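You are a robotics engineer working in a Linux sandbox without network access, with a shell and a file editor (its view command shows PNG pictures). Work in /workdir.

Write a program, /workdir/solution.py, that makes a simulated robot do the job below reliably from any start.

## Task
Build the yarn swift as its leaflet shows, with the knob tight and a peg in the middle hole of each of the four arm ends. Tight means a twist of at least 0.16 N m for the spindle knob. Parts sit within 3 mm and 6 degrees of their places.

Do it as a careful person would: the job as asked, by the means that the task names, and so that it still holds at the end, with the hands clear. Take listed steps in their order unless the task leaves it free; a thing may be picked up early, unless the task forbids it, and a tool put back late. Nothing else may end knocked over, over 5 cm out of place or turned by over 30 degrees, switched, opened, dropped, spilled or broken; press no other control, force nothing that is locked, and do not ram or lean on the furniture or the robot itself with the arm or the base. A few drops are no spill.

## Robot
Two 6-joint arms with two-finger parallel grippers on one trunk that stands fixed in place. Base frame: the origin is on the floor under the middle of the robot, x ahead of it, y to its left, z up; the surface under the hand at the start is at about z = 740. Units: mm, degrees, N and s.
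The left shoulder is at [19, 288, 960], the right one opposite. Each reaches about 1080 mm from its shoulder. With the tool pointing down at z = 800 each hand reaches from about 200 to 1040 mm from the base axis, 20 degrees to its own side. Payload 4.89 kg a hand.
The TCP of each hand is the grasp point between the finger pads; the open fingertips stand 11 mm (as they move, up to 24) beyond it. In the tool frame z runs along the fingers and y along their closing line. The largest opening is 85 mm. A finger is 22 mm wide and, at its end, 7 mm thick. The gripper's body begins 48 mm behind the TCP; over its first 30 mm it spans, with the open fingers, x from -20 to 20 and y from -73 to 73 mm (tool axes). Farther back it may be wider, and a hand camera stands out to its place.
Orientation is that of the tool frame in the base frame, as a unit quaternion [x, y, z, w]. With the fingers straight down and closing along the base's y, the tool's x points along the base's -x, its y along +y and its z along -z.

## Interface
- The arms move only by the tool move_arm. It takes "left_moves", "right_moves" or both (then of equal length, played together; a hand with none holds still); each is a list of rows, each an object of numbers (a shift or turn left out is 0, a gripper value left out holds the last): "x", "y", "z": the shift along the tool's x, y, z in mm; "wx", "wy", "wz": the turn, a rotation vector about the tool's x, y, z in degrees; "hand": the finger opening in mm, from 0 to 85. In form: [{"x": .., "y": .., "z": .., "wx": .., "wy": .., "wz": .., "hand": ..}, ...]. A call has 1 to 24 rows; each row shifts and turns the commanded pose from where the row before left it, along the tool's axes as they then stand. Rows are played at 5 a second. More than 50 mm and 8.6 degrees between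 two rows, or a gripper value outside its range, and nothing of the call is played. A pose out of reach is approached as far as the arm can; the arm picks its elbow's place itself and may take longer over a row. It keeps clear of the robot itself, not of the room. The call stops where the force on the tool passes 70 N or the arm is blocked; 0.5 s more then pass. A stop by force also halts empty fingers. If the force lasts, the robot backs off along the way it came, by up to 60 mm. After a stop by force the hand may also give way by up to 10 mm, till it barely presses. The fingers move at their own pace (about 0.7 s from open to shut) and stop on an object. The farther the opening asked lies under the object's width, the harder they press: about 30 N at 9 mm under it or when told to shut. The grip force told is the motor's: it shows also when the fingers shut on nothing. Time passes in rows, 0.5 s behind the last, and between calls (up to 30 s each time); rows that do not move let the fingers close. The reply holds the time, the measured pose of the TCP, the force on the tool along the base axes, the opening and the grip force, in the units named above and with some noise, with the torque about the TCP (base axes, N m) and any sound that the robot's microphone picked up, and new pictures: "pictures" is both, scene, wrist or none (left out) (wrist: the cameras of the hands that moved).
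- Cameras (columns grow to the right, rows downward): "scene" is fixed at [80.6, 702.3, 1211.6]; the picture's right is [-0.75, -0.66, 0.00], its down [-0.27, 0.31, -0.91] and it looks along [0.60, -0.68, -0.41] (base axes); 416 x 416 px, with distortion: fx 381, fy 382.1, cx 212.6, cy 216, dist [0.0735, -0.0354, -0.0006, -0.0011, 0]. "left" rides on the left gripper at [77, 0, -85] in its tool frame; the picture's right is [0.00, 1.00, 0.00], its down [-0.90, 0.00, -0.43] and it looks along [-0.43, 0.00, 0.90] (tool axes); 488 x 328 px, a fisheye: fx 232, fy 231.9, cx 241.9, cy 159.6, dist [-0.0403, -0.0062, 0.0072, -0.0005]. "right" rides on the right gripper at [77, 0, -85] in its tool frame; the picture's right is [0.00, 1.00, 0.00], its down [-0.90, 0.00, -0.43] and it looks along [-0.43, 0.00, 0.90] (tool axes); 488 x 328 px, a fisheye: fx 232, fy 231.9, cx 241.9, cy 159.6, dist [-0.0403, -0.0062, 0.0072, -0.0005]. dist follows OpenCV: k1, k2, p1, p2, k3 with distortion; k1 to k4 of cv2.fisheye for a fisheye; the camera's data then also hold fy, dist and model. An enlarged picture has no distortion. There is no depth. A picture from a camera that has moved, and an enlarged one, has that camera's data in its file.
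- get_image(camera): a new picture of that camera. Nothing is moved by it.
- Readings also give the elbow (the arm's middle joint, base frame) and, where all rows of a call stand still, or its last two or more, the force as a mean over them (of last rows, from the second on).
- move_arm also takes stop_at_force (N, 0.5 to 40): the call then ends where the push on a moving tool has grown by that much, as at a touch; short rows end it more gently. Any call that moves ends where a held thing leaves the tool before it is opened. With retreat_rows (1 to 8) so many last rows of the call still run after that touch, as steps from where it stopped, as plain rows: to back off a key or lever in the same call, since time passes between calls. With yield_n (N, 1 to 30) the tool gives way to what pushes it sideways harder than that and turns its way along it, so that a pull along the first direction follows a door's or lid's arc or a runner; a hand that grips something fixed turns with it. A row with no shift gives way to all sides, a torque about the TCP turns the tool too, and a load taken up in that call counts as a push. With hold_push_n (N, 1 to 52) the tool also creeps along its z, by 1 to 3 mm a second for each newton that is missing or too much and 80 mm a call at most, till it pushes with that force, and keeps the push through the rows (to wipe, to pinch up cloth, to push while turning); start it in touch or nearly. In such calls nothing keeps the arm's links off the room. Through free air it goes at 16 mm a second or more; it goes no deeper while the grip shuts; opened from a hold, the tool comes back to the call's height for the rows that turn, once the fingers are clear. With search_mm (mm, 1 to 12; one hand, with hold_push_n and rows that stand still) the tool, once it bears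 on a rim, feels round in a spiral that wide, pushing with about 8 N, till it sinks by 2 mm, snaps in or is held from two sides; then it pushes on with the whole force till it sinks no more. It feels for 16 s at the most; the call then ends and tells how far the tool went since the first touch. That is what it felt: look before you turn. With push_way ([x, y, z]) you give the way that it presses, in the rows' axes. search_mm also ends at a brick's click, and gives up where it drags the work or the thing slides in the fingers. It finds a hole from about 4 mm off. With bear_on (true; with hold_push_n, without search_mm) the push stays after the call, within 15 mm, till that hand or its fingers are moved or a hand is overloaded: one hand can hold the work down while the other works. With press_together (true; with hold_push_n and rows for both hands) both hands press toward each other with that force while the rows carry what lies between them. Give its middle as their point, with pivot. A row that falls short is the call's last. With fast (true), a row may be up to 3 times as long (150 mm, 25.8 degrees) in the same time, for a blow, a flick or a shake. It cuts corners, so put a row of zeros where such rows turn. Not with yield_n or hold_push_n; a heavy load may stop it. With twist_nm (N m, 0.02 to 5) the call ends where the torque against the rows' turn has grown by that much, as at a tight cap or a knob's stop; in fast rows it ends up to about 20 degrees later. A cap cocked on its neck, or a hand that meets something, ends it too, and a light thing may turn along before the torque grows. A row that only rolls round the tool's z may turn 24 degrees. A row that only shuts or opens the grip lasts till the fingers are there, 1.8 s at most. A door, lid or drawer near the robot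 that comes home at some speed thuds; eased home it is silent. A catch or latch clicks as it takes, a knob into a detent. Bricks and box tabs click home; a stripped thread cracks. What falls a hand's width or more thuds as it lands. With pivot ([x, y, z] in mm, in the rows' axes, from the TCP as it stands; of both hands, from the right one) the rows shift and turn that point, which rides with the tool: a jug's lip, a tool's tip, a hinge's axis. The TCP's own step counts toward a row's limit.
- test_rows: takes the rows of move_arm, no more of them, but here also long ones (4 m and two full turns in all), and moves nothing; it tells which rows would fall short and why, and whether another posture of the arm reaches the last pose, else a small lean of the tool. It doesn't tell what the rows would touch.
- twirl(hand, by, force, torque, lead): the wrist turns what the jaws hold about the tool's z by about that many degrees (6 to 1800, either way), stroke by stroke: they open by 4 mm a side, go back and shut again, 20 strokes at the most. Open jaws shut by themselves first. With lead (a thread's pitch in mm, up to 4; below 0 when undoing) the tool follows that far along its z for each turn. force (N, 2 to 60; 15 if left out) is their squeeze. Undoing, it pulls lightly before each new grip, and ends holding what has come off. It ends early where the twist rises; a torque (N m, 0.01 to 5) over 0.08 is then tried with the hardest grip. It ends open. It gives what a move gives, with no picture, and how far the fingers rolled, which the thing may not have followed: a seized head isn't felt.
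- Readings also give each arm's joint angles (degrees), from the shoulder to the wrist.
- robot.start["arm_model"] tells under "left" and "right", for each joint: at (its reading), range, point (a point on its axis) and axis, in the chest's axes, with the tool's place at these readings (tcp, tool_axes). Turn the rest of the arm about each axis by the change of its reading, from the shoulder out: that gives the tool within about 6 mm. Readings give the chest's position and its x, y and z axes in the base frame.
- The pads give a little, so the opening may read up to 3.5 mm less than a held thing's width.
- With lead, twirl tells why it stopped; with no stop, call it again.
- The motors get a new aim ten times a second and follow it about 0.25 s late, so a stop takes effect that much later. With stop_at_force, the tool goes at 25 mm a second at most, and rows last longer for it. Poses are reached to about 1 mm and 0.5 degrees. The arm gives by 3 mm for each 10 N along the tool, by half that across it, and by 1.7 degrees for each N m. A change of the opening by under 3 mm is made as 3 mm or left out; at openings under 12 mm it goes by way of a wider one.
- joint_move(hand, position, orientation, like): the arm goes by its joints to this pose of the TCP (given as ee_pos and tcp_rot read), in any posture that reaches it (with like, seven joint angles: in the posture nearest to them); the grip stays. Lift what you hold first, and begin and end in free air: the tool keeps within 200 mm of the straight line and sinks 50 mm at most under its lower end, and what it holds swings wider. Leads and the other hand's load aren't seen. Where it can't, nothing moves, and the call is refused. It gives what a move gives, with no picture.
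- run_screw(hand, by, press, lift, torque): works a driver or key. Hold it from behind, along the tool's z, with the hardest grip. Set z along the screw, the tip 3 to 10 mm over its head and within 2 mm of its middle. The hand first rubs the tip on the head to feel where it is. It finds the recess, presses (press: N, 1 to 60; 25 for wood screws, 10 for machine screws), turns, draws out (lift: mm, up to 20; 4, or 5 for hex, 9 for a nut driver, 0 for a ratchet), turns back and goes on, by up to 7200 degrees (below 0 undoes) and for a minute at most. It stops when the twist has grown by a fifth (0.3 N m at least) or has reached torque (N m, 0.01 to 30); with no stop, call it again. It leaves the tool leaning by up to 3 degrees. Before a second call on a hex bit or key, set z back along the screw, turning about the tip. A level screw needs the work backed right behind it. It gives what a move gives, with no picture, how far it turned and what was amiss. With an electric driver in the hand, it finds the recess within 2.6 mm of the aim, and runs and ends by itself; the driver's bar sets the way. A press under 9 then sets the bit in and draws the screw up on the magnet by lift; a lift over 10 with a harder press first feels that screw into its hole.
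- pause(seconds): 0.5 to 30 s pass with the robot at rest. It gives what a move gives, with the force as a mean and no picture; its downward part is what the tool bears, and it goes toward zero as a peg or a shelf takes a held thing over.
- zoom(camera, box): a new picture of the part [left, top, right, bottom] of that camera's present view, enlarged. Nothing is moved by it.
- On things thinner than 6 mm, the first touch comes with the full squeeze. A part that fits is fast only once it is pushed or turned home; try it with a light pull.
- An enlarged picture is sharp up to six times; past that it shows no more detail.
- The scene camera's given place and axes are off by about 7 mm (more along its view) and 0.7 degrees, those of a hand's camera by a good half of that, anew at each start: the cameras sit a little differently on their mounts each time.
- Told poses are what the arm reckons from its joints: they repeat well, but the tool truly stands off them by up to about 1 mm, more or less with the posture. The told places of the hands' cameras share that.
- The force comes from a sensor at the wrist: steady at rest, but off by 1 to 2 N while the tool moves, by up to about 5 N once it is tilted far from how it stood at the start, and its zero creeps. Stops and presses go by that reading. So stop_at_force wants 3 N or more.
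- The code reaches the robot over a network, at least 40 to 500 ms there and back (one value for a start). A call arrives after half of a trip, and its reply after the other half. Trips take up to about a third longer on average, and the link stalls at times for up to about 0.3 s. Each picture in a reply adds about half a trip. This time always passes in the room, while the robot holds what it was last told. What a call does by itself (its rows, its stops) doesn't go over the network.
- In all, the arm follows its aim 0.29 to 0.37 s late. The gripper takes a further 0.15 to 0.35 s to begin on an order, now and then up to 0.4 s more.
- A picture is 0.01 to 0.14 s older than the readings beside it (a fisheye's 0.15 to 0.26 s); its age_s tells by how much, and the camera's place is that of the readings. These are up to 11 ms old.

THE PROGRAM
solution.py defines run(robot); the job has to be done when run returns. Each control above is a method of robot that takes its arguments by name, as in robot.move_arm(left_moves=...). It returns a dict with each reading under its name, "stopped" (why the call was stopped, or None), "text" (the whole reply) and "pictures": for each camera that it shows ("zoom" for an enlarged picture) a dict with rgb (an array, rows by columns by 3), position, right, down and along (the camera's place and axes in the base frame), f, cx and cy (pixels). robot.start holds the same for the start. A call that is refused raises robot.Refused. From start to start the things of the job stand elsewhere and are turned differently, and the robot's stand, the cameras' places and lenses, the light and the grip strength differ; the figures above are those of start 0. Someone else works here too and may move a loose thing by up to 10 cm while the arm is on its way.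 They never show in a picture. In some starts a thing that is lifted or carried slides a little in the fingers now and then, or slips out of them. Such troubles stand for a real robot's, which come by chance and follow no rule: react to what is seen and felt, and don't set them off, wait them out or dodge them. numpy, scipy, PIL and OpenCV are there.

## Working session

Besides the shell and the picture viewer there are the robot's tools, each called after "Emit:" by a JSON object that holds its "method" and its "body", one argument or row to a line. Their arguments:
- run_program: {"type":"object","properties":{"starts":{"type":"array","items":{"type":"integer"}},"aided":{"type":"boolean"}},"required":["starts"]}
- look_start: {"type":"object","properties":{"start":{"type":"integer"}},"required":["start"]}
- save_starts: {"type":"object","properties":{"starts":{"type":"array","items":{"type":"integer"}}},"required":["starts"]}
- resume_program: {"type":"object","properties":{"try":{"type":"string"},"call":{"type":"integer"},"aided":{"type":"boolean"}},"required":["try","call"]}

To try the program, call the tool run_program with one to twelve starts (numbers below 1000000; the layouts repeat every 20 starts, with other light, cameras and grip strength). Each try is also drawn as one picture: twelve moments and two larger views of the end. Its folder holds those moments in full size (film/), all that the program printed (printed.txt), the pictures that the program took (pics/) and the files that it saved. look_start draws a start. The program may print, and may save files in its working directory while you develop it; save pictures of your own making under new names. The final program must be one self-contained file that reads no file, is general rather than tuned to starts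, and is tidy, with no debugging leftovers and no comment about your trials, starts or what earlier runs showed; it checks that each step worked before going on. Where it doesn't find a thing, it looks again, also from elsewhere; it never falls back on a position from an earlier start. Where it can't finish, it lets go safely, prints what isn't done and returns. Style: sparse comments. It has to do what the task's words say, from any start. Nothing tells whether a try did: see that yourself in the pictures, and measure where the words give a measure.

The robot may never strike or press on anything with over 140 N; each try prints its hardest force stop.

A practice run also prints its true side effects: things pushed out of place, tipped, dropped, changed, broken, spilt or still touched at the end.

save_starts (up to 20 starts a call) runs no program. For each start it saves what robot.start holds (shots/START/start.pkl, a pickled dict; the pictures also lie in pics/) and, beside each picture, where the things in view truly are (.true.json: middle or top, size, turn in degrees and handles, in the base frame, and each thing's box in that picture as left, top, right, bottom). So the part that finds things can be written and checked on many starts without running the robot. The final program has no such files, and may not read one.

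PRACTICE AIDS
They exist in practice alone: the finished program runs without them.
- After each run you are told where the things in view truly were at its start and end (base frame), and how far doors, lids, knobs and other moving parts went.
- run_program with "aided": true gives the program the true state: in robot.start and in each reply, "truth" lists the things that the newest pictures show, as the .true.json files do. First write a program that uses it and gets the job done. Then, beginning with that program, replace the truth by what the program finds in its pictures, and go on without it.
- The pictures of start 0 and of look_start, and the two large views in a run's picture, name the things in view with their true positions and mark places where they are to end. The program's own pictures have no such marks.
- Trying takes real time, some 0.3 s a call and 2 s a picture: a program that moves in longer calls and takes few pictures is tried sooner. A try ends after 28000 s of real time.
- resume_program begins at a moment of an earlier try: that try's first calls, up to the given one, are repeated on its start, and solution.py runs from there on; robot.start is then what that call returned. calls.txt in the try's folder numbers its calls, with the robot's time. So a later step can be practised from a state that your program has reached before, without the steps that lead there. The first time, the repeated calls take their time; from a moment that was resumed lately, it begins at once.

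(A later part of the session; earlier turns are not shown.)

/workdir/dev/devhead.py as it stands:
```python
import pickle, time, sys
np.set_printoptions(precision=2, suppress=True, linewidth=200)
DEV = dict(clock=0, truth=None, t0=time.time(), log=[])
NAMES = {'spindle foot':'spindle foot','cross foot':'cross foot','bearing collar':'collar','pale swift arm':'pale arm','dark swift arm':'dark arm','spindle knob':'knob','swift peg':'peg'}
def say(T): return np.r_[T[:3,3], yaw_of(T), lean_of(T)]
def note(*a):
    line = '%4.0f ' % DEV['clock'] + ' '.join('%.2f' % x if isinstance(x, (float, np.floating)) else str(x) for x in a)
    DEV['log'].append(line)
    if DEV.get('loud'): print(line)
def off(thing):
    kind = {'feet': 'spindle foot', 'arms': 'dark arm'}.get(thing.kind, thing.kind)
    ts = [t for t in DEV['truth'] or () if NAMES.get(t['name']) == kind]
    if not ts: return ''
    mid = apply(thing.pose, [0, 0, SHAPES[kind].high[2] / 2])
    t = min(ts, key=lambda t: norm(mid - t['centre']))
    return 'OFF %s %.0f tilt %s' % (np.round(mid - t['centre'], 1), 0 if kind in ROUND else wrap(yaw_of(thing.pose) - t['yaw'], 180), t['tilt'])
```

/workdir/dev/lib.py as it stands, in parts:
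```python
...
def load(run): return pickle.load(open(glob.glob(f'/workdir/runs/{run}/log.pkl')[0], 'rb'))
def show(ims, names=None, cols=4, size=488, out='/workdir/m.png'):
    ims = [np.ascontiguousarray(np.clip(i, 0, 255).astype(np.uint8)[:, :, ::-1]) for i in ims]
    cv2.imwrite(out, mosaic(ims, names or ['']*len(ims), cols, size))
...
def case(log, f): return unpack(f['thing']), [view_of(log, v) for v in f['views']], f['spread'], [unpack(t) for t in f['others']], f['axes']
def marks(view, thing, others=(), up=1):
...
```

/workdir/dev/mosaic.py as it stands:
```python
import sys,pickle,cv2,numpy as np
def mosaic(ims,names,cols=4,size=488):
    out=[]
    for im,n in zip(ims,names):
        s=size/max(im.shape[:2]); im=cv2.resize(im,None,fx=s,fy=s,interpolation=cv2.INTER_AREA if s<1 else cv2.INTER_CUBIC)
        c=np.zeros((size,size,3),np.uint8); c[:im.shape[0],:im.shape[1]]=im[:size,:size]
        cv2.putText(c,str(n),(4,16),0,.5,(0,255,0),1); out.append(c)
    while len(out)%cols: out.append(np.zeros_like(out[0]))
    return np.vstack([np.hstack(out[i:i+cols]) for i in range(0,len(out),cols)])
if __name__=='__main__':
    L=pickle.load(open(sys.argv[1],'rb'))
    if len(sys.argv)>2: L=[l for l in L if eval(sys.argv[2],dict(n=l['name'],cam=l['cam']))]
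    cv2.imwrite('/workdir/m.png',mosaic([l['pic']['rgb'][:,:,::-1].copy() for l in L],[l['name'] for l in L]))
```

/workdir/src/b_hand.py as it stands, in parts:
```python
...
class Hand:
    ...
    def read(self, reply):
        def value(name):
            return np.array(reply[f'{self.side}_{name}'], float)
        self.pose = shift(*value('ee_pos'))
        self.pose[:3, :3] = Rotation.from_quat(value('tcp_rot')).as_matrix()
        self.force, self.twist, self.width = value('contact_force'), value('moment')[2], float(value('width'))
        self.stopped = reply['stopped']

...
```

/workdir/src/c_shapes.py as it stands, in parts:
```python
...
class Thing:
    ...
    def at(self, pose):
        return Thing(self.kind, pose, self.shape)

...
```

```bash
cd /workdir; sed -n '/pick cross/,$p' runs/025_start0/notes.txt | cut -c1-150 | grep -v "spot\|stand peg" | head -40; echo ======; sed -n '/pick cross/,$p' runs/025_start13/notes.txt | cut -c1-150 | grep -v "spot\|stand peg"| head -80
```

```text
 119 -- pick cross foot call 88
 126 see cross foot [ 0.56 -0.47 -0.   -0.03  0.  ] 0.98 OFF [ 0.9  0.4 -0. ] -0 tilt 0
 129 see cross foot [-0.    0.12 -0.   -0.04  0.  ] 1.00 OFF [ 0.8  0.4 -0. ] -0 tilt 0
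 133 gripped cross foot left 40.00 [0.4 0.2 2. ]
 135 TROUBLE the cross foot slipped out of the fingers
 135 -- recover  call 98
 145 -- pick cross foot call 113
 156 see cross foot [ 0.19 -0.01  0.   -0.04  0.  ] 1.00 OFF [ 0.8 -0.2  0. ] 0 tilt 0
 159 see cross foot [ 0.07 -0.11 -0.    0.04  0.  ] 1.00 OFF [ 0.9 -0.1 -0. ] 0 tilt 0
 163 gripped cross foot left 40.00 [-0.2  0.   1.3]
 164 -- stack  call 124
 167 see spindle foot [-0.42  0.18  0.02 -0.2   0.  ] 0.71 OFF [ 1.1 -0.2  0. ] -0 tilt 0
 167 load cross foot [-0.13 -0.11 -0.07  0.08  0.54] 0.88 OFF [ 0.7 -0.1  0.9] 0 tilt 0
 170 arrive [-0.33  0.01  0.05] [-0.08 -0.   -0.08]
 170 -- lower  call 131
 174 lower cross foot 55.05 [0.3 0.4 0. ] True
 199 felt -0.72 [-2.6  0.   3.7]
 200 lower cross foot -0.82 [ 1.  -0.6  0.1] True
 203 see cross foot [0.03 0.22 3.73 0.88 0.  ] 0.24 OFF [-1.  -6.1  3.7] 2 tilt 0
 203 TROUBLE the cross foot is not where it should be
 203 -- recover  call 138
 231 TROUBLE not found: cross foot
 231 -- recover  call 179
 255 TROUBLE not found: pale arm
 255 -- recover  call 211
 279 TROUBLE not found: cross foot
 279 -- recover  call 250
 303 TROUBLE not found: cross foot
 303 -- recover  call 289
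 327 TROUBLE not found: cross foot
 327 -- recover  call 328
 353 TROUBLE not found: cross foot
======
 116 -- pick cross foot call 85
 120 see cross foot [-0.19 -0.43 -0.   -0.01  0.  ] 1.00 OFF [ 0.  1. -0.] -0 tilt 0
 123 see cross foot [ 0.22 -0.06  0.   -0.02  0.  ] 1.00 OFF [-0.   0.8 -0. ] -0 tilt 0
 128 gripped cross foot left 40.00 [-0.5  0.   1.2]
 129 -- stack  call 94
 132 see spindle foot [ 0.04  7.11 -0.03  0.06  0.  ] 0.57 OFF [-11.5  19.6  -0. ] 0 tilt 0
 132 load cross foot [-0.07  0.13 -0.66 -0.03  0.25] 0.85 OFF [ 0.4 -0.1 -0.9] 0 tilt 1
 134 arrive [0.15 0.37 0.17] [ 0.14  0.22 -0.18]
 135 -- lower  call 101
 139 lower cross foot 55.52 [-0.5  0.4  0.6] True
 149 felt 8.51 [-1.  -0.1  1.5]
 150 lower cross foot 6.95 [ 0.6 -0.1  1.2] True
 152 felt 7.00 [ 0.4 -1.   2.2]
 154 lower cross foot 6.95 [ 0.5 -0.5  0.6] True
 156 felt 6.96 [ 0.4 -1.3  3. ]
 157 lower cross foot 6.81 [ 0.4 -0.8  0.9] True
 160 felt 6.71 [ 0.  -1.   2.5]
 161 lower cross foot 6.83 [ 0.8 -1.1  1.1] True
 164 see spindle foot [-0.05 -0.29 -0.04 -0.33  0.  ] 0.61 OFF [-11.8  19.5  -0. ] -0 tilt 0
 164 load cross foot [-0.53 -0.01  1.56 -0.08  1.95] 0.91 OFF [ 0.6  0.9 -0.2] 0 tilt 1
 166 arrive [0.09 0.01 0.4 ] [-0.19 -0.11  0.16]
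 167 -- lower  call 117
 170 lower cross foot 66.87 [-0.8  0.6 -0.8] True
 183 felt 9.55 [-0.5  0.2 -0.6]
 184 lower cross foot 8.52 [-0.4 -0.1  0.5] True
 186 felt 8.39 [0.1 1.7 0.6]
 187 lower cross foot 8.47 [0.4 0.2 0.1] True
 190 felt 8.38 [1.  1.6 2.5]
 191 lower cross foot 7.88 [ 0.6 -0.7 -0.4] True
 193 felt 7.96 [1.3 1.3 2.6]
 194 lower cross foot 7.84 [ 0.4 -0.2  0.2] True
 198 see spindle foot [-0.05 -0.8  -0.04 -0.53  0.  ] 0.57 OFF [-12.5  21.1  -0. ] 0 tilt 0
 198 load cross foot [-0.23  0.28  0.95 -0.03  0.82] 0.89 OFF [ 0.5  1.  -0.5] -1 tilt 1
 200 arrive [ 0.69 -0.29 -0.2 ] [-0.21 -0.01  0.02]
 201 -- lower  call 133
 209 lower cross foot 16.41 [-0.6 -0.2  0. ] True
 214    TEXT stopped in row 2 (left hand): it sank and bears again, or is held from two sides; the commanded pose is now the measured one
 214 felt 8.55 [0.8 0.2 0.6]
 215 lower cross foot 8.57 [ 0.3 -0.3  0.4] True
 217 felt 8.55 [-2.5  0.   3.3]
 218 lower cross foot 8.05 [ 0.4 -0.4  0.4] True
 221 felt 8.05 [0.2 0.  3.5]
 222 lower cross foot 7.85 [ 0.5 -0.4  0.8] True
 224 felt 7.85 [ 0.7 -1.   0.6]
 225 lower cross foot 7.85 [ 0.4 -0.1  0.7] True
 228 TROUBLE the cross foot would not go on the spindle
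 228 -- recover  call 144
 246 load cross foot [-0.28 -0.79  1.6   0.09  1.07] 0.96 OFF [ 0.6 -0.1  0.4] 0 tilt 1
 250 put cross foot [ 0.52 -0.15  0.16  0.16  0.17] [-0.1 -0.3  0.6]
 253 see cross foot [ 0.44  0.32  0.   -0.08  0.  ] 1.00 OFF [0.  0.1 0. ] 0 tilt 0
 253 -- pick cross foot call 166
 262 see cross foot [-0.16  0.35  0.    0.16  0.  ] 1.00 OFF [-0.3  0.2  0. ] 0 tilt 0
 265 see cross foot [-0.08 -0.22  0.    0.05  0.  ] 1.00 OFF [-0.2  0.   0. ] 0 tilt 0
 270 gripped cross foot right 40.00 [ 0.6 -0.1  0.7]
 271 -- stack  call 177
 274 see spindle foot [ 0.41 -0.15 -0.12  0.05  0.  ] 0.83 OFF [-0.2  0.5 -0.1] -0 tilt 0
 274 load cross foot [ 1.    1.33  2.44 -0.5   4.16] 0.40 OFF [1.4 0.3 3. ] -1 tilt 0
 274 load again [-3.8   2.3  -1.03 -1.83 14.47] 0.53 OFF [-0.7  0.1 -0.7] -3 tilt 0
 277 arrive [-0.43  1.66 -1.24] [ 0.    0.17 -0.2 ]
 278 -- lower  call 184
 282 lower cross foot 55.31 [-0.4 -0.4 -0.1] True
 290    TEXT stopped in row 2 (right hand): it sank and bears again, or is held from two sides; the commanded pose is now the measured one
 290 felt 47.33 [-0.9 -0.9 -0.6]
 291 lower cross foot 45.53 [-0.6 -0.6 -3.1] True
 306    TEXT stopped in row 2 (right hand): it sank and bears again, or is held from two sides; the commanded pose is now the measured one
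 306 felt 5.20 [-0.8 -0.8  0.7]
 307 lower cross foot 5.20 [-0.3 -0.6  0. ] True
 310 felt 3.23 [-1.9 -0.9 -0.8]
 311 lower cross foot -2.97 [-0.9 -0.6 -1. ] False
 314 see cross foot [-0.16  0.81 13.25  1.35  0.  ] 0.40 OFF [-1.8 -3.  13.2] 0 tilt 0
 314 TROUBLE the cross foot is not seated
 314 -- recover  call 195
 344 TROUBLE not found: cross foot
 344 -- recover  call 236
 371 TROUBLE not found: pale arm
 371 -- recover  call 270
 398 TROUBLE not found: cross foot
 398 -- recover  call 309
 424 TROUBLE not found: cross foot
 424 -- recover  call 348
```

```bash
cd /workdir; cat >> dev/lib.py <<'EOF'
def overlays(specs, cols=4, size=400):
    ims, names = [], []
    for run, kind, clock in specs:
        log = load(run)
        f = [f for f in log['fits'] if f['thing'][0] == kind and abs(f['clock'] - clock) < 0.8][0]
        t, vs, sp, o, ax = case(log, f)
        for v in vs: ims.append(marks(v, t.at(f['out']), o)); names.append('%s %s %d %.2f' % (run[9:], kind, clock, f['share']))
    show(ims, names, cols, size)
EOF
cat > /tmp/a.py <<'EOF'
exec(open('/workdir/dev/lib.py').read())
overlays([('025_start13','cross foot',274),('025_start13','spindle foot',132),('025_start1','dark arm',562),('025_start8','dark arm',469),('025_start1','dark arm',542),('025_start1','peg',542),('025_start1','peg',562)])
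EOF
timeout 300 python3 /tmp/a.py
```

```text
(no output)
```

View /workdir/m.png

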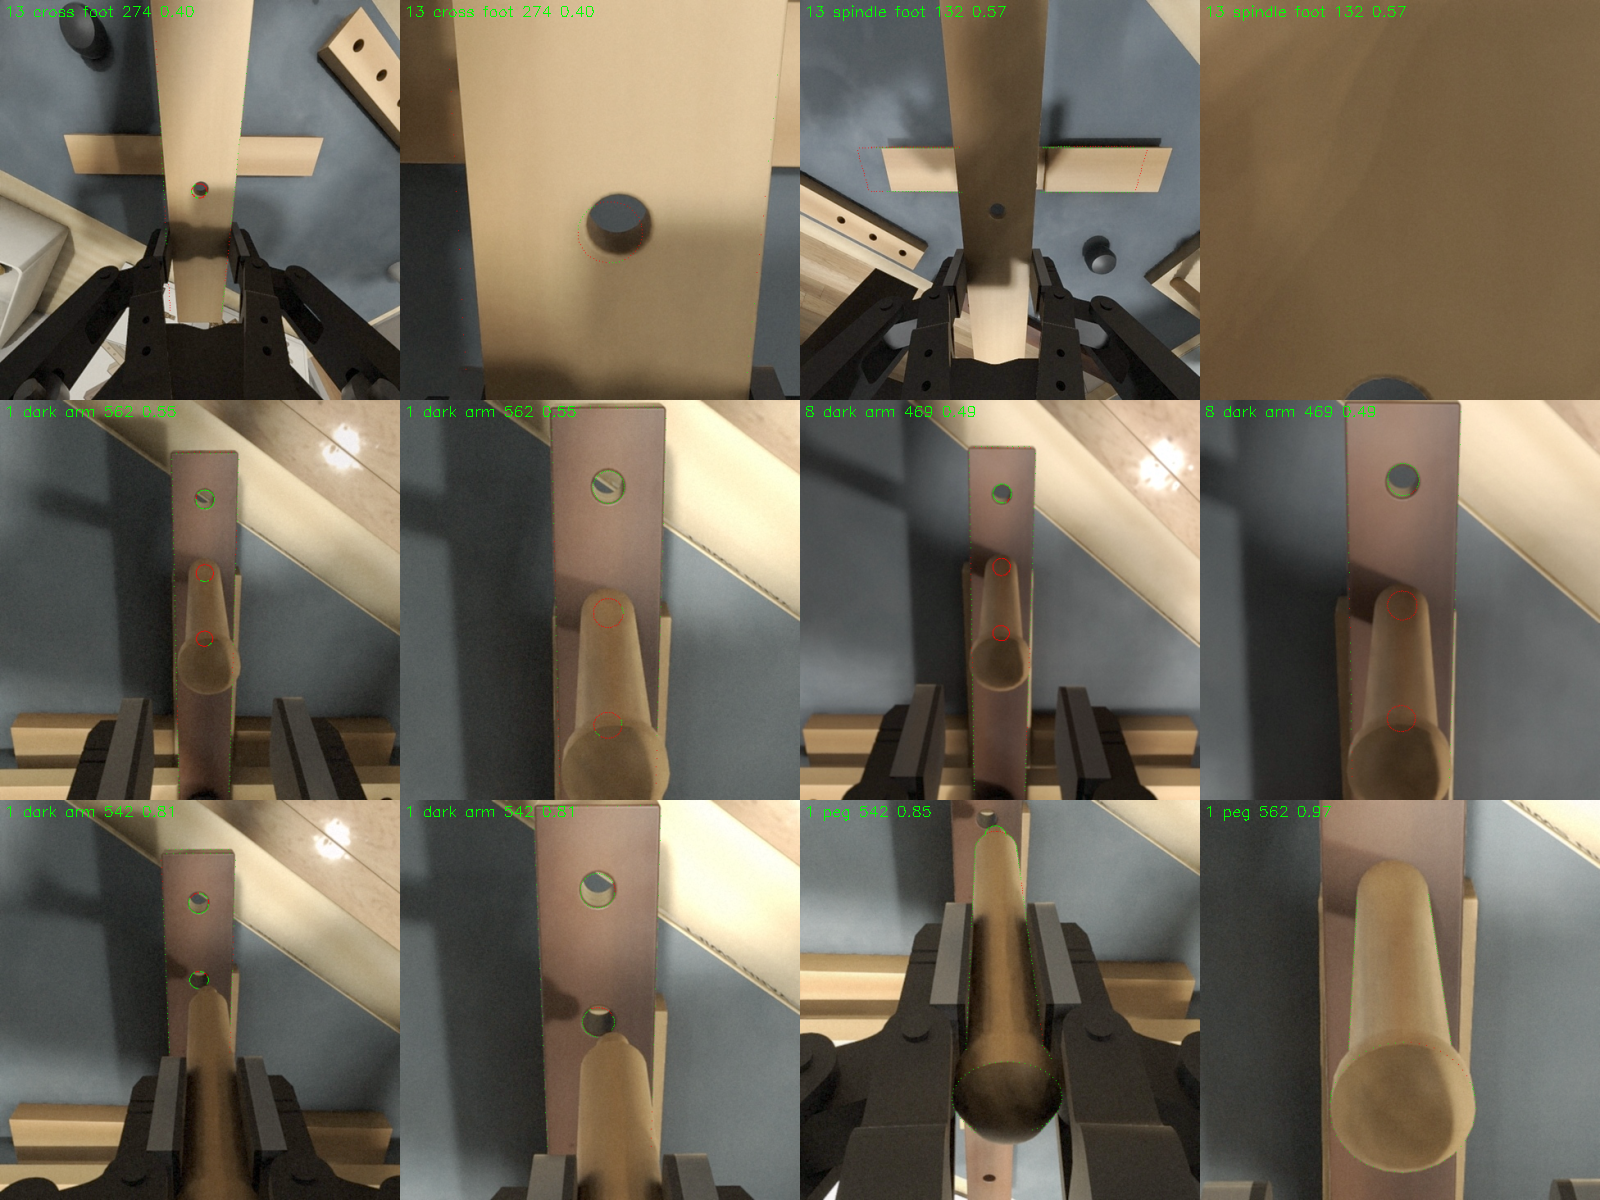

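```bash
cd /workdir && ls && wc -l src/*.py && cat src/a_base.py src/b_hand.py
```

```text
__pycache__
dev
layouts.txt
m.png
m_left.png
m_right.png
m_scene.png
pics
runs
shots
solution.py
src
start0
   85 src/a_base.py
  149 src/b_hand.py
  176 src/c_shapes.py
   88 src/d_fit.py
   67 src/e_find.py
  441 src/f_bench.py
  346 src/g_job.py
 1352 total
"""Builds the yarn swift: feet, collar, arms, knob and four pegs. Lengths in mm, angles in degrees."""
from collections import Counter, namedtuple
from copy import copy
from functools import cache, cached_property
from itertools import islice, product

import cv2
import numpy as np
from scipy.ndimage import gaussian_filter, gaussian_filter1d
from scipy.optimize import least_squares
from scipy.spatial.transform import Rotation

X, Y, Z = np.eye(3)
MAT_Z = 751.0


class Trouble(Exception):
    """A step did not work out."""


# ---------------------------------------------------------------- poses (4 x 4 matrices)

def shift(x=0.0, y=0.0, z=0.0):
    T = np.eye(4)
    T[:3, 3] = x, y, z
    return T


def turn(axis, angle, about=(0, 0, 0)):
    T = np.eye(4)
    T[:3, :3] = Rotation.from_rotvec(np.asarray(axis, float) * angle, degrees=True).as_matrix()
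    T[:3, 3] = about - T[:3, :3] @ about
    return T


def level(x, y, z, yaw=0.0):
    return shift(x, y, z) @ turn(Z, yaw)


def nudge(d):
    return shift(*d[:3]) @ turn(d[3:], 1.0)


def inv(T):
    return np.linalg.inv(T)


def apply(T, points):
    return np.asarray(points, float) @ T[:3, :3].T + T[:3, 3]


def rotvec(T):
    return Rotation.from_matrix(T[:3, :3]).as_rotvec(degrees=True)


def yaw_of(T):
    return np.degrees(np.arctan2(T[1, 0], T[0, 0]))


def lean_of(T):
    return np.degrees(np.arccos(np.clip(T[2, 2], -1, 1)))


def wrap(angle, period=360):
    return (angle + period / 2) % period - period / 2


def norm(v):
    return np.linalg.norm(v, axis=-1)


def unit(v):
    return v / np.maximum(norm(v), 1e-9)[..., None]


def ring(count):
    a = np.linspace(0, 2 * np.pi, count, endpoint=False)
    return np.c_[np.cos(a), np.sin(a), 0 * a]


def lattice(xs, ys):
    return np.stack(np.meshgrid(xs, ys, [0.0], indexing='ij'), -1)[:, :, 0]


DOWN = turn(Y, 180)


# ---------------------------------------------------------------- cameras and hands

class View:
    """A picture with its camera, corrected by the error of the camera's mount."""

    def __init__(self, picture, mount=np.zeros(6), blinds=()):
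        self.picture, self.blinds = picture, blinds
        self.rgb = picture['rgb'].astype(np.float32)
        self.told = np.eye(4)
        self.told[:3] = np.c_[picture['right'], picture['down'], picture['along'], picture['position']]
        self.correct(mount)

    def correct(self, mount):
        self.pose = self.told @ nudge(mount)
        self.eye = self.pose[:3, 3]
        return self

    def project(self, points):
        pic = self.picture
        c = (np.asarray(points, float) - self.eye) @ self.pose[:3, :3]
        r = np.maximum(np.hypot(c[..., 0], c[..., 1]), 1e-9)
        k = pic.get('dist')
        if pic.get('model') == 'fisheye':
            t = np.minimum(np.arctan2(r, c[..., 2]), 1.4)
            bent = t * (1 + k[0] * t**2 + k[1] * t**4 + k[2] * t**6 + k[3] * t**8)
        else:
            bent = t = np.minimum(r / np.maximum(c[..., 2], 1e-9), 1.2 if k is not None else 20)
            if k is not None:
                bent = t * (1 + k[0] * t**2 + k[1] * t**4)
        return c[..., :2] * (bent / r)[..., None] * [pic['f'], pic.get('fy', pic['f'])] + [pic['cx'], pic['cy']]

    def shows(self, uv):
        return ((uv > 3) & (uv < np.subtract(self.rgb.shape[1::-1], 4))).all(-1)

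    def sample(self, uv):
        flat = uv.reshape(len(uv), -1, 2).astype(np.float32)
        colours = cv2.remap(self.rgb, flat[..., 0], flat[..., 1], cv2.INTER_LINEAR, borderMode=cv2.BORDER_REPLICATE)
        return colours.reshape(*uv.shape[:-1], 3)


REACH, ROLL = 800, 165


class Hand:
    def __init__(self, robot, side):
        self.robot, self.side, self.sign = robot, side, 1 if side == 'left' else -1
        self.mount, self.held = np.zeros(6), None
        self.lens = View(robot.start['pictures'][side])
        self.read(robot.start)
        self.camera = inv(self.pose) @ self.lens.told
        self.aim = self.pose

    def read(self, reply):
        def value(name):
            return np.array(reply[f'{self.side}_{name}'], float)
        self.pose = shift(*value('ee_pos'))
        self.pose[:3, :3] = Rotation.from_quat(value('tcp_rot')).as_matrix()
        self.force, self.twist, self.width = value('contact_force'), value('moment')[2], float(value('width'))
        self.stopped = reply['stopped']

    def posture(self, T):
        """How far the arm is stretched at these tool poses (817 is straight), and the angle of its last joint."""
        T = np.asarray(T)
        wrist = T[..., :3, 3] - 242 * T[..., :3, 2] - [60, 420 * self.sign, 960]
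        swing = np.arctan2(wrist[..., 1], wrist[..., 0]) + self.sign * np.arcsin(np.minimum(1, 134 / norm(wrist[..., :2])))
        out = np.stack([np.cos(swing), np.sin(swing), 0 * swing], -1)
        link = unit(np.cross(np.cross(Z, out), T[..., :3, 2]))
        end = wrist + 100 * link
        roll = np.arctan2((T[..., :3, 1] * link).sum(-1), (T[..., :3, 0] * link).sum(-1))
        return np.hypot((end * out).sum(-1), end[..., 2]), self.sign * np.degrees(roll)

    @property
    def load(self):
        return self.held.at(self.pose @ self.held.pose)

    def send(self, rows, **options):
        """Plays the rows and tells whether they ran to their end."""
        self.read(self.robot.move_arm(**{f'{self.side}_moves': rows}, **options))
        if self.stopped or 'hold_push_n' in options or norm((self.pose - self.aim)[:3, 3]) > 8:
            self.aim = self.pose
        if self.held and (self.width < WIDTHS[self.held.kind] - 6 or 'left the tool' in (self.stopped or '')):
            kind, self.held = self.held.kind, None
            raise Trouble(f'the {kind} slipped out of the fingers')
        if self.stopped and not options:
            raise Trouble(f'the {self.side} hand was stopped: {self.stopped}')
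        return not self.stopped

    def follow(self, poses, opening=None, **options):
        for first in range(0, len(poses), 24):
            rows = []
            for T in poses[first:first + 24]:
                step, self.aim = inv(self.aim) @ T, T
                rows.append(dict(zip(('x', 'y', 'z', 'wx', 'wy', 'wz'), map(float, (*step[:3, 3], *rotvec(step))))))
            if opening is not None:
                rows[0]['hand'] = float(opening)
            if not self.send(rows, **options):
                return False
        return True

    def line(self, start, goal, step=45.0):
        """Poses on the straight way, turning the way round that the last joint allows."""
        spin = rotvec(inv(start) @ goal)
        if abs(self.posture(start)[1] - self.sign * spin[2] - self.posture(goal)[1]) > 180:
            spin = spin - 360 * unit(spin)
        way = goal[:3, 3] - start[:3, 3]
        count = int(np.ceil(max(1, norm(way) / step, norm(spin) / min(step / 2.5, 8))))
        return [shift(*way * k / count) @ start @ turn(spin, k / count) for k in range(1, count + 1)]

    def move(self, *goals, step=45.0, settle=0, **options):
        poses = [self.aim]
        for goal in goals:
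            poses += self.line(poses[-1], goal, step) + [goal]
        return self.follow(poses[1:-1] + [goal] * settle, **options)

    def rise(self, height, **options):
        return self.move(shift(z=height) @ self.aim, **options)

    def arrive(self, goal):
        """Goes to a pose as exactly as it can. The arm skips tiny turns, so it comes in from aside."""
        self.move(shift(z=4) @ goal @ turn((1, 1, 1), 1.2), goal, settle=1)
        note('arrive', (self.pose - goal)[:3, 3], rotvec(inv(goal) @ self.pose))  #dev
        self.aim = shift(*0.6 * (self.pose - goal)[:3, 3]) @ goal
        self.move(goal)

    def roll(self, angle, step):
        count = max(1, int(np.ceil(abs(angle) / step)))
        self.aim = self.aim @ turn(Z, angle)
        self.send([{'wz': float(angle / count)}] * count)

    def grip(self, opening):
        self.send([{'hand': float(opening)}])

    def body(self):
        return [Thing('hand', self.pose, gripper(round(self.width)))] + ([self.load] if self.held else [])

    def look(self):
        return View(self.robot.get_image(camera=self.side)['pictures'][self.side], self.mount, self.body())

    def zoom(self, points, margin=10):
        """An enlarged picture of these points."""
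        self.lens.told = self.pose @ self.camera
        height, width = self.lens.rgb.shape[:2]
        uv = np.clip(self.lens.correct(self.mount).project(points), 0, [width, height])
        half = min(max(np.ptp(uv, axis=0).max() / 2 + margin, 32), height / 2)
        u, v = np.clip((uv.min(0) + uv.max(0)) / 2, half, [width - half, height - half])
        box = [int(u - half), int(v - half), int(u + half), int(v + half)]
        return View(self.robot.zoom(camera=self.side, box=box)['pictures']['zoom'], self.mount, self.body())
```

```bash
cd /workdir && cat src/c_shapes.py src/d_fit.py src/e_find.py
```

```text
# ---------------------------------------------------------------- shapes (origin at the bottom middle, x along a bar)

FAR = 30.0


def stroke(a, b, piece=16.0):
    """A straight edge, cut into pieces of five points."""
    count = int(np.ceil(norm(np.subtract(b, a)) / piece))
    along = (np.arange(count)[:, None] + np.linspace(0.15, 0.85, 5)) / count
    return a + along[..., None] * np.subtract(b, a)


def circle(x, z, radius):
    count = 12 if radius < 10 else 20
    return ring(5 * count).reshape(count, 5, 3) * radius + [x, 0, z]


def corner_gap(a, b):
    return np.sqrt(np.maximum(a, 0)**2 + np.maximum(b, 0)**2) + np.minimum(np.maximum(a, b), 0)


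class Shape:
    """Solids for clearance and sight lines, and edges to look for in pictures."""

    def __init__(self, solids, edges=(), profile=()):
        self.solids = np.array(solids, float)
        self.edges, self.profile = list(edges), profile
        self.low = (self.solids[:, :3] - self.solids[:, 3:6]).min(0)
        self.high = (self.solids[:, :3] + self.solids[:, 3:6]).max(0)

    def gap(self, x, y, z):
        """Signed distance of each point, up to FAR."""
        (x0, y0, z0), (x1, y1, z1) = self.low - FAR, self.high + FAR
        near = (x > x0) & (x < x1) & (y > y0) & (y < y1) & (z > z0) & (z < z1)
        x, y, z, least = x[near], y[near], z[near], FAR
        for mx, my, mz, hx, hy, hz, corner in self.solids:
            side = corner_gap(np.abs(x - mx) - hx + corner, np.abs(y - my) - hy + corner) - corner
            least = np.minimum(least, corner_gap(side, np.abs(z - mz) - hz))
        gap = np.full(near.shape, FAR)
        gap[near] = least
        return gap

    def outline(self, eye):
        edges = list(self.edges)
        toward = unit(eye * [1, 1, 0])
        for (r0, z0), (r1, z1) in zip(self.profile, self.profile[1:]):
            cos = (r0 + (r1 - r0) * (eye[2] - z0) / (z1 - z0 + 1e-9)) / max(norm(eye[:2]), 1e-9)
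            for sign in (-1, 1) if abs(cos) < 0.9 and z1 - z0 > 3 else ():
                d = cos * toward + sign * np.sqrt(1 - cos**2) * np.cross(Z, toward)
                edges.append(stroke(r0 * d + z0 * Z, r1 * d + z1 * Z, 8.0))
        return np.concatenate(edges) if edges else np.zeros((0, 5, 3))

    @cached_property
    def surface(self):
        points = []
        for *middle, hx, hy, hz, corner in self.solids:
            x, y, z = (np.linspace(-h, h, int(h / 7) + 2) for h in (hx, hy, hz))
            if corner:
                points += [middle + p * corner + h * Z for p in ring(12 if corner < 20 else 20) for h in z]
            else:
                points += [np.add(middle, p) for p in product(x, y, z) if (np.abs(p) == (hx, hy, hz)).any()]
        return np.array(points)


def block(x0, x1, y0, y1, z0, z1):
    return [(x0 + x1) / 2, (y0 + y1) / 2, (z0 + z1) / 2, (x1 - x0) / 2, (y1 - y0) / 2, (z1 - z0) / 2, 0]


def rod(radius, z0, z1):
    return [0, 0, (z0 + z1) / 2, radius, radius, (z1 - z0) / 2, radius]


def rods(profile):
    return [rod(min(r0, r1), z0, z1) for (r0, z0), (r1, z1) in zip(profile, profile[1:]) if z1 > z0]


def prism(section, width):
    """Edges of a body with this section in x and z."""
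    edges = []
    for (x0, z0), (x1, z1) in zip(section, section[1:] + section[:1]):
        edges.append(stroke((x0, -width / 2, z0), (x0, width / 2, z0)))
        edges += [stroke((x0, y, z0), (x1, y, z1)) for y in (-width / 2, width / 2) if z0 == z1]
    return edges


def bar(length, width, height, notch_up, holes, post=()):
    a, b, mid = length / 2, width / 2, height / 2
    flat, cut = (0, height) if notch_up else (height, 0)
    n = b + 0.2
    section = [(-a, flat), (a, flat), (a, cut), (n, cut), (n, mid), (-n, mid), (-n, cut), (-a, cut)]
    solids = [block(-a, -n, -b, b, 0, height), block(n, a, -b, b, 0, height), block(-a, a, -b, b, *sorted((flat, mid)))]
    rims = [circle(x, mid if notch_up and x == 0 else height, HOLE) for x in holes]
    return Shape(solids + rods(post), prism(section, width) + rims, post)


def turned(profile, rims=()):
    return Shape(rods(profile), [circle(0, z, r) for r, z in rims], profile)


def crossed(a, b):
    """Two bars as one shape, the second along y."""
    return Shape([*a.solids, *b.solids[:, [1, 0, 2, 4, 3, 5, 6]]], a.edges + [e[..., [1, 0, 2]] for e in b.edges], a.profile)


HOLE, TENON, TIP = 4.25, 14, 78
ARM_HOLES = (-180, -145, -110, 0, 110, 145, 180)
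SPINDLE = [(4, 9), (4, 65), (3, 65), (3, 78)]
SHAPES = {
    'spindle foot': bar(260, 40, 18, True, (), SPINDLE),
    'cross foot': bar(260, 40, 18, False, (0,)),
    'collar': turned([(16, 0), (16, 30)], [(16, 0.3), (15.8, 30), (4.15, 30)]),
    'pale arm': bar(400, 30, 16, True, ARM_HOLES),
    'dark arm': bar(400, 30, 16, False, ARM_HOLES),
    'knob': turned([(9, 0), (9, 5), (15, 7), (16, 19), (13, 26)], [(13, 26)]),
    'peg': turned([(4, 0), (4, 14), (7.5, 14), (7.5, 102), (9.5, 107), (9.5, 111), (6, 115)], [(4, 1), (7.5, 14), (9.5, 111)]),
    'spindle': turned(SPINDLE),
    'hole': Shape([block(-9, 9, -9, 9, -9, 0)], [circle(0, 0, HOLE)]),
    'stand': Shape([block(-50, 50, -50, 50, 0, 16)], prism([(-50, 0), (50, 0), (50, 16), (-50, 16)], 100)),
    # the room behind the mat, where the leaflet leans
    'behind': Shape([block(214, 600, -600, 600, -20, 67), block(270, 600, -600, 600, 0, 150), block(325, 600, -600, 600, 0, 260)]),
}
SHAPES['feet'] = crossed(SHAPES['spindle foot'], SHAPES['cross foot'])
SHAPES['arms'] = crossed(SHAPES['dark arm'], SHAPES['pale arm'])
ROUND = ('collar', 'knob', 'peg')
WIDTHS = {'spindle foot': 8, 'cross foot': 40, 'collar': 32, 'pale arm': 30, 'dark arm': 30, 'knob': 32, 'peg': 16}

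# the parts in the leaflet's order, each at its place on the spindle foot
SEATS = {'spindle foot': shift(), 'cross foot': turn(Z, 90), 'collar': shift(z=18), 'pale arm': shift(z=48),
         'dark arm': level(0, 0, 48, 90), 'knob': shift(z=66)}
ORDER = list(SEATS)


class Thing:
    def __init__(self, kind, pose, shape=None):
        self.kind, self.pose, self.shape = kind, pose, shape or SHAPES.get(kind)
        self.place = pose[:3, 3]
        self.upright = kind in ROUND and lean_of(pose) < 45
        self.fallen = kind in ROUND and not self.upright

    @property
    def surface(self):
        return apply(self.pose, self.shape.surface)

    def at(self, pose):
        return Thing(self.kind, pose, self.shape)

    def gap(self, points):
        return self.shape.gap(*np.moveaxis(apply(inv(self.pose), points), -1, 0))


def clearance(points, poses, things):
    """For each pose, the least gap between these points, carried along with it, and the things."""
    poses, gaps = np.reshape(poses, (-1, 4, 4)), np.full(np.shape(poses)[:-2], FAR)
    columns, radius = np.c_[points, np.ones(len(points))].T, norm(points).max()
    for thing in things:
        local = inv(thing.pose) @ poses
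        near = norm(local[:, :3, 3] - np.clip(local[:, :3, 3], thing.shape.low, thing.shape.high)) < radius + FAR
        found = thing.shape.gap(*(local[near, axis] @ columns for axis in range(3))).min(1)
        gaps.flat[near] = np.minimum(gaps.flat[near], found)
    return gaps


@cache
def gripper(opening):
    """The hand with its camera, in the tool frame."""
    w = opening / 2
    tip = 24 - 13 * (opening / 85)**3
    solids = [block(-20, 20, -62 - opening / 8, 62 + opening / 8, -100, -48), rod(40, -160, -86),
              rod(50, -290, -200), block(-57, 102, -19, 19, -120, -74)]
    for sign in (-1, 1):
        solids += [block(-11, 11, *sorted((sign * w, sign * (w + 11))), tip - 30, tip),
                   block(-15, 15, *sorted((sign * w, sign * (w + 26))), tip - 48, tip - 30),
                   block(-19, 19, *sorted((sign * (w + 2), sign * (w / 2 + 50))), -48, tip - 48)]
    return Shape(solids)


# ---------------------------------------------------------------- fitting a shape to pictures

SCAN = 48


def hidden(view, points, things):
    rays = unit(view.eye - points)[:, None] * np.r_[1.5:20:1.5, 20:260:5][:, None]
    ahead = norm(rays) < norm(view.eye - points)[:, None] - 35
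    covered = np.zeros(len(points), bool)
    for thing in things:
        covered |= ((thing.gap(points[:, None] + rays) < -0.15) & ahead).any(1)
    return covered


def edge_responses(view, thing, others, spread, axes):
    """For each visible piece of edge: the contrast across it, and how it moves in the picture with the pose."""
    points = apply(thing.pose, thing.shape.outline(apply(inv(thing.pose), view.eye)))
    uv = view.project(points)
    inside = view.shows(uv).all(1) & (norm(uv[:, 4] - uv[:, 0]) > 1)
    inside[inside] = ~hidden(view, points[inside, 2], [thing, *others, *view.blinds])
    middles, uv = points[inside, 2], uv[inside]
    if not len(uv):
        return np.zeros((0, 2 * SCAN + 1)), np.zeros((0, 6)), np.zeros(0)
    across = unit(np.gradient(uv, axis=1))[..., ::-1] * [1, -1]
    motion = np.stack([((view.project(apply(axes @ nudge(0.1 * d) @ inv(axes), middles)) - uv[:, 2]) * across[:, 2]).sum(1)
                       for d in np.eye(6)], 1) / 0.1
    step = max(0.25, np.percentile(np.abs(motion) @ spread, 90) / SCAN)
    offsets = np.arange(-SCAN, SCAN + 1) * step
    scan = uv[:, :, None] + across[:, :, None] * offsets[:, None]
    colours = view.sample(scan).mean(1)
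    blur = max(0.9 / step, 0.8)
    slope = gaussian_filter1d(colours, blur, axis=1, order=1) - gaussian_filter1d(colours, 4 * blur, axis=1, order=1)
    brightness = gaussian_filter1d(colours.mean(2), 6 * blur, axis=1) + 12
    scale = view.picture['f'] / norm(middles - view.eye)
    return norm(slope) * blur / brightness, motion / step, step / scale


def rough_step(response, motion, spread):
    """The change of pose, within the spread, that lays most edges on contrast."""
    random = np.random.default_rng(0)
    tries = random.uniform(-1, 1, (6000, 6)) * spread
    for scale in (0.08, 0.04, 0.015, 0.005):
        merit = gaussian_filter1d(response**2 / (response**2 + 0.08**2), 0.6 + 25 * scale, axis=1)
        index = np.clip(np.rint(tries @ motion.T).astype(int) + SCAN, 0, 2 * SCAN)
        score = merit[np.arange(len(merit)), index].mean(1) - 0.004 * ((tries / (spread + 1e-9))**2).sum(1)
        best = tries[np.argsort(-score)[:100]]
        tries = best.repeat(30, 0) + random.normal(0, scale, (3000, 6)) * spread
        tries = np.where(random.random(tries.shape) < 0.08, random.uniform(-1, 1, tries.shape) * spread, tries)
    return best[0]


def fine_step(response, motion, pitch, spread, moved):
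    """Least squares on the nearest contrast peaks. Also tells which pieces of edge were found."""
    offsets = np.arange(-SCAN, SCAN + 1)
    peaks = (response >= np.roll(response, 1, 1)) & (response > np.roll(response, -1, 1)) & (np.abs(offsets) < 20)
    index = np.argmax(peaks * np.sqrt(response) / (1 + (offsets / 8)**2), 1)
    a, b, c = (response[np.arange(len(index)), index + k] for k in (-1, 0, 1))
    found = offsets[index] + np.clip((a - c) / (2 * (a - 2 * b + c) - 1e-12), -1, 1)
    trust = b**2 / (b**2 + 0.04**2)
    change = np.zeros(6)
    for width in (6, 4, 3, 2):
        weight = trust / (1 + ((found - motion @ change) / width)**2)**2 / 9
        stiffness = 4 / (spread + 1e-6)**2
        change = np.linalg.solve(motion.T * weight @ motion + np.diag(stiffness), motion.T * weight @ found - stiffness * moved)
    return change, (np.abs(found - motion @ change) < np.maximum(4.5, 0.45 / pitch)) & (b > np.maximum(0.018, 2.5 * np.median(response, 1)))


def fit(thing, views, spread, others=(), axes=None):
    """The thing moved so that its edges match the pictures, and the share of its edges found there.

    spread: how far it may be off, along and about the axes (its own, unless others are given).
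    """
    spread, moved = np.array(spread, float), np.zeros(6)
    start, axes = thing.pose, thing.pose if axes is None else axes
    for reach in (1, 0.25, 0, 0):
        parts = [edge_responses(view, thing, others, spread * reach, axes @ nudge(moved)) for view in views]
        response, motion, pitch = (np.concatenate(p) for p in zip(*parts))
        if len(response) < 7:
            return thing.at(start), 0.0
        if reach:
            change = rough_step(response, motion, spread * reach)
        else:
            change, matched = fine_step(response, motion, pitch, spread, moved)
        moved += change
        thing = thing.at(axes @ nudge(moved) @ inv(axes) @ start)
    return thing, matched.mean()


# ---------------------------------------------------------------- finding things

PALE, DARK, WHITE, BLACK, BLUE = (-0.35, 1.35, -1), (1, -1.6, 0.6), (-0.5, 0, 1), (-0.4, -0.4, -0.4), (-1, 0, 1)

# colour against the surroundings, length, width, heights of the near and of the far outline
LOOKS = {
    'mat': (BLUE, 340, 820, 0, 0), 'stand': (PALE, 100, 100, 0, 16), 'pale arm': (PALE, 400, 30, 0, 16),
    'dark arm': (DARK, 400, 30, 0, 16), 'spindle foot': (PALE, 260, 40, 0, 18), 'cross foot': (PALE, 260, 40, 0, 18),
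    'collar': (WHITE, 32, 32, 0, 30), 'knob': (BLACK, 32, 32, 7, 20), 'peg': (PALE, 104, 15, 7, 9),
}
LOOKS['feet'], LOOKS['arms'] = LOOKS['spindle foot'], LOOKS['dark arm']


def candidates(kind, views, frame, half, yaws, cell=3.0):
    """Poses on the mat, the likeliest first, where the colour changes all round the thing's outline."""
    colour, length, width, *heights = LOOKS[kind]
    grid = apply(frame, lattice(*(np.arange(-h, h, cell) for h in half)))
    layers, weights = [], 1e-12
    for view, (sign, height) in product(views, zip((1, -1), heights)):
        uv = view.project(grid + height * Z)
        slope = np.stack(np.gradient(gaussian_filter(np.log(view.sample(uv) + 6) @ colour, 1.2)), -1)
        weight = view.shows(uv) / norm(grid - view.eye)**2
        facing = sign * (view.eye - grid) @ frame[:3, :2]
        layers.append((np.float32(slope * (weight / (norm(slope) + 0.03))[..., None]), np.float32(facing)))
        weights = weights + weight / 2
    if kind in ('collar', 'knob'):
        sides, yaws = [(n, [n * length / 2]) for n in ring(24)], [0]
    else:
        sides = [(n, (n + np.cross(Z, n) * np.linspace(-0.9, 0.9, 12)[:, None]) * [length / 2, width / 2, 0]) for n in ring(4)]
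    pad, (rows, columns) = int(max(length, width) / cell), grid.shape[:2]
    scores = []
    for R in (turn(Z, yaw) for yaw in yaws):
        marks = []
        for outward, rim in sides:
            outward = np.float32(apply(R, outward)[:2])
            inward = np.pad(np.float32(-sum((slope @ outward) * (facing @ outward > 0) for slope, facing in layers) / weights), pad)
            marks.append(sum(inward[i:i + rows, j:j + columns] for i, j, _ in np.rint(apply(R, rim) / cell).astype(int) + pad) / len(rim))
        marks = np.reshape(marks, (4, -1, rows, columns)).mean(1)
        scores.append(0.7 * marks.mean(0) + 0.3 * marks.min(0))
    best, way = np.max(scores, 0), np.argmax(scores, 0)
    while best.max() > 0.15:
        spot = np.unravel_index(best.argmax(), best.shape)
        yield Thing(kind, level(*grid[spot], yaw_of(frame) + yaws[way[spot]])), best[spot]
        best[norm(grid - grid[spot]) < 25] = 0


def calibrate_mount(views, arm, holes):
    """The error of a camera's mount, from pictures of an arm's holes taken all round. None if they disagree."""
    sights = []
    for view in views:
        seen, _ = fit(arm, [view], (12, 12, 6, 0, 0, 2))
        for hole in holes:
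            rim, share = fit(Thing('hole', seen.pose @ shift(*hole)), [view], (1, 1, 8, 0, 0, 0))
            if share > 0.6:
                sights.append((view, hole, view.project(rim.place), norm(rim.place - view.eye) / view.picture['f']))
    if len(sights) < 2.3 * len(views):
        return None

    def misses(guess):
        pose = arm.pose @ level(*guess[6:8], 0, guess[8])
        seen = [(view.correct(guess[:6]).project(apply(pose, hole)) - uv) * size for view, hole, uv, size in sights]
        return np.concatenate([*seen, guess[:6] * [0.02, 0.02, 0.02, 0.15, 0.15, 0.15]])
    best = least_squares(misses, np.zeros(9), loss='soft_l1', f_scale=0.1)
    note('mount', best.x, len(sights), best.fun.std())  #dev
    return best.x[:6] if np.percentile(np.abs(best.fun), 90) < 0.4 else None
```

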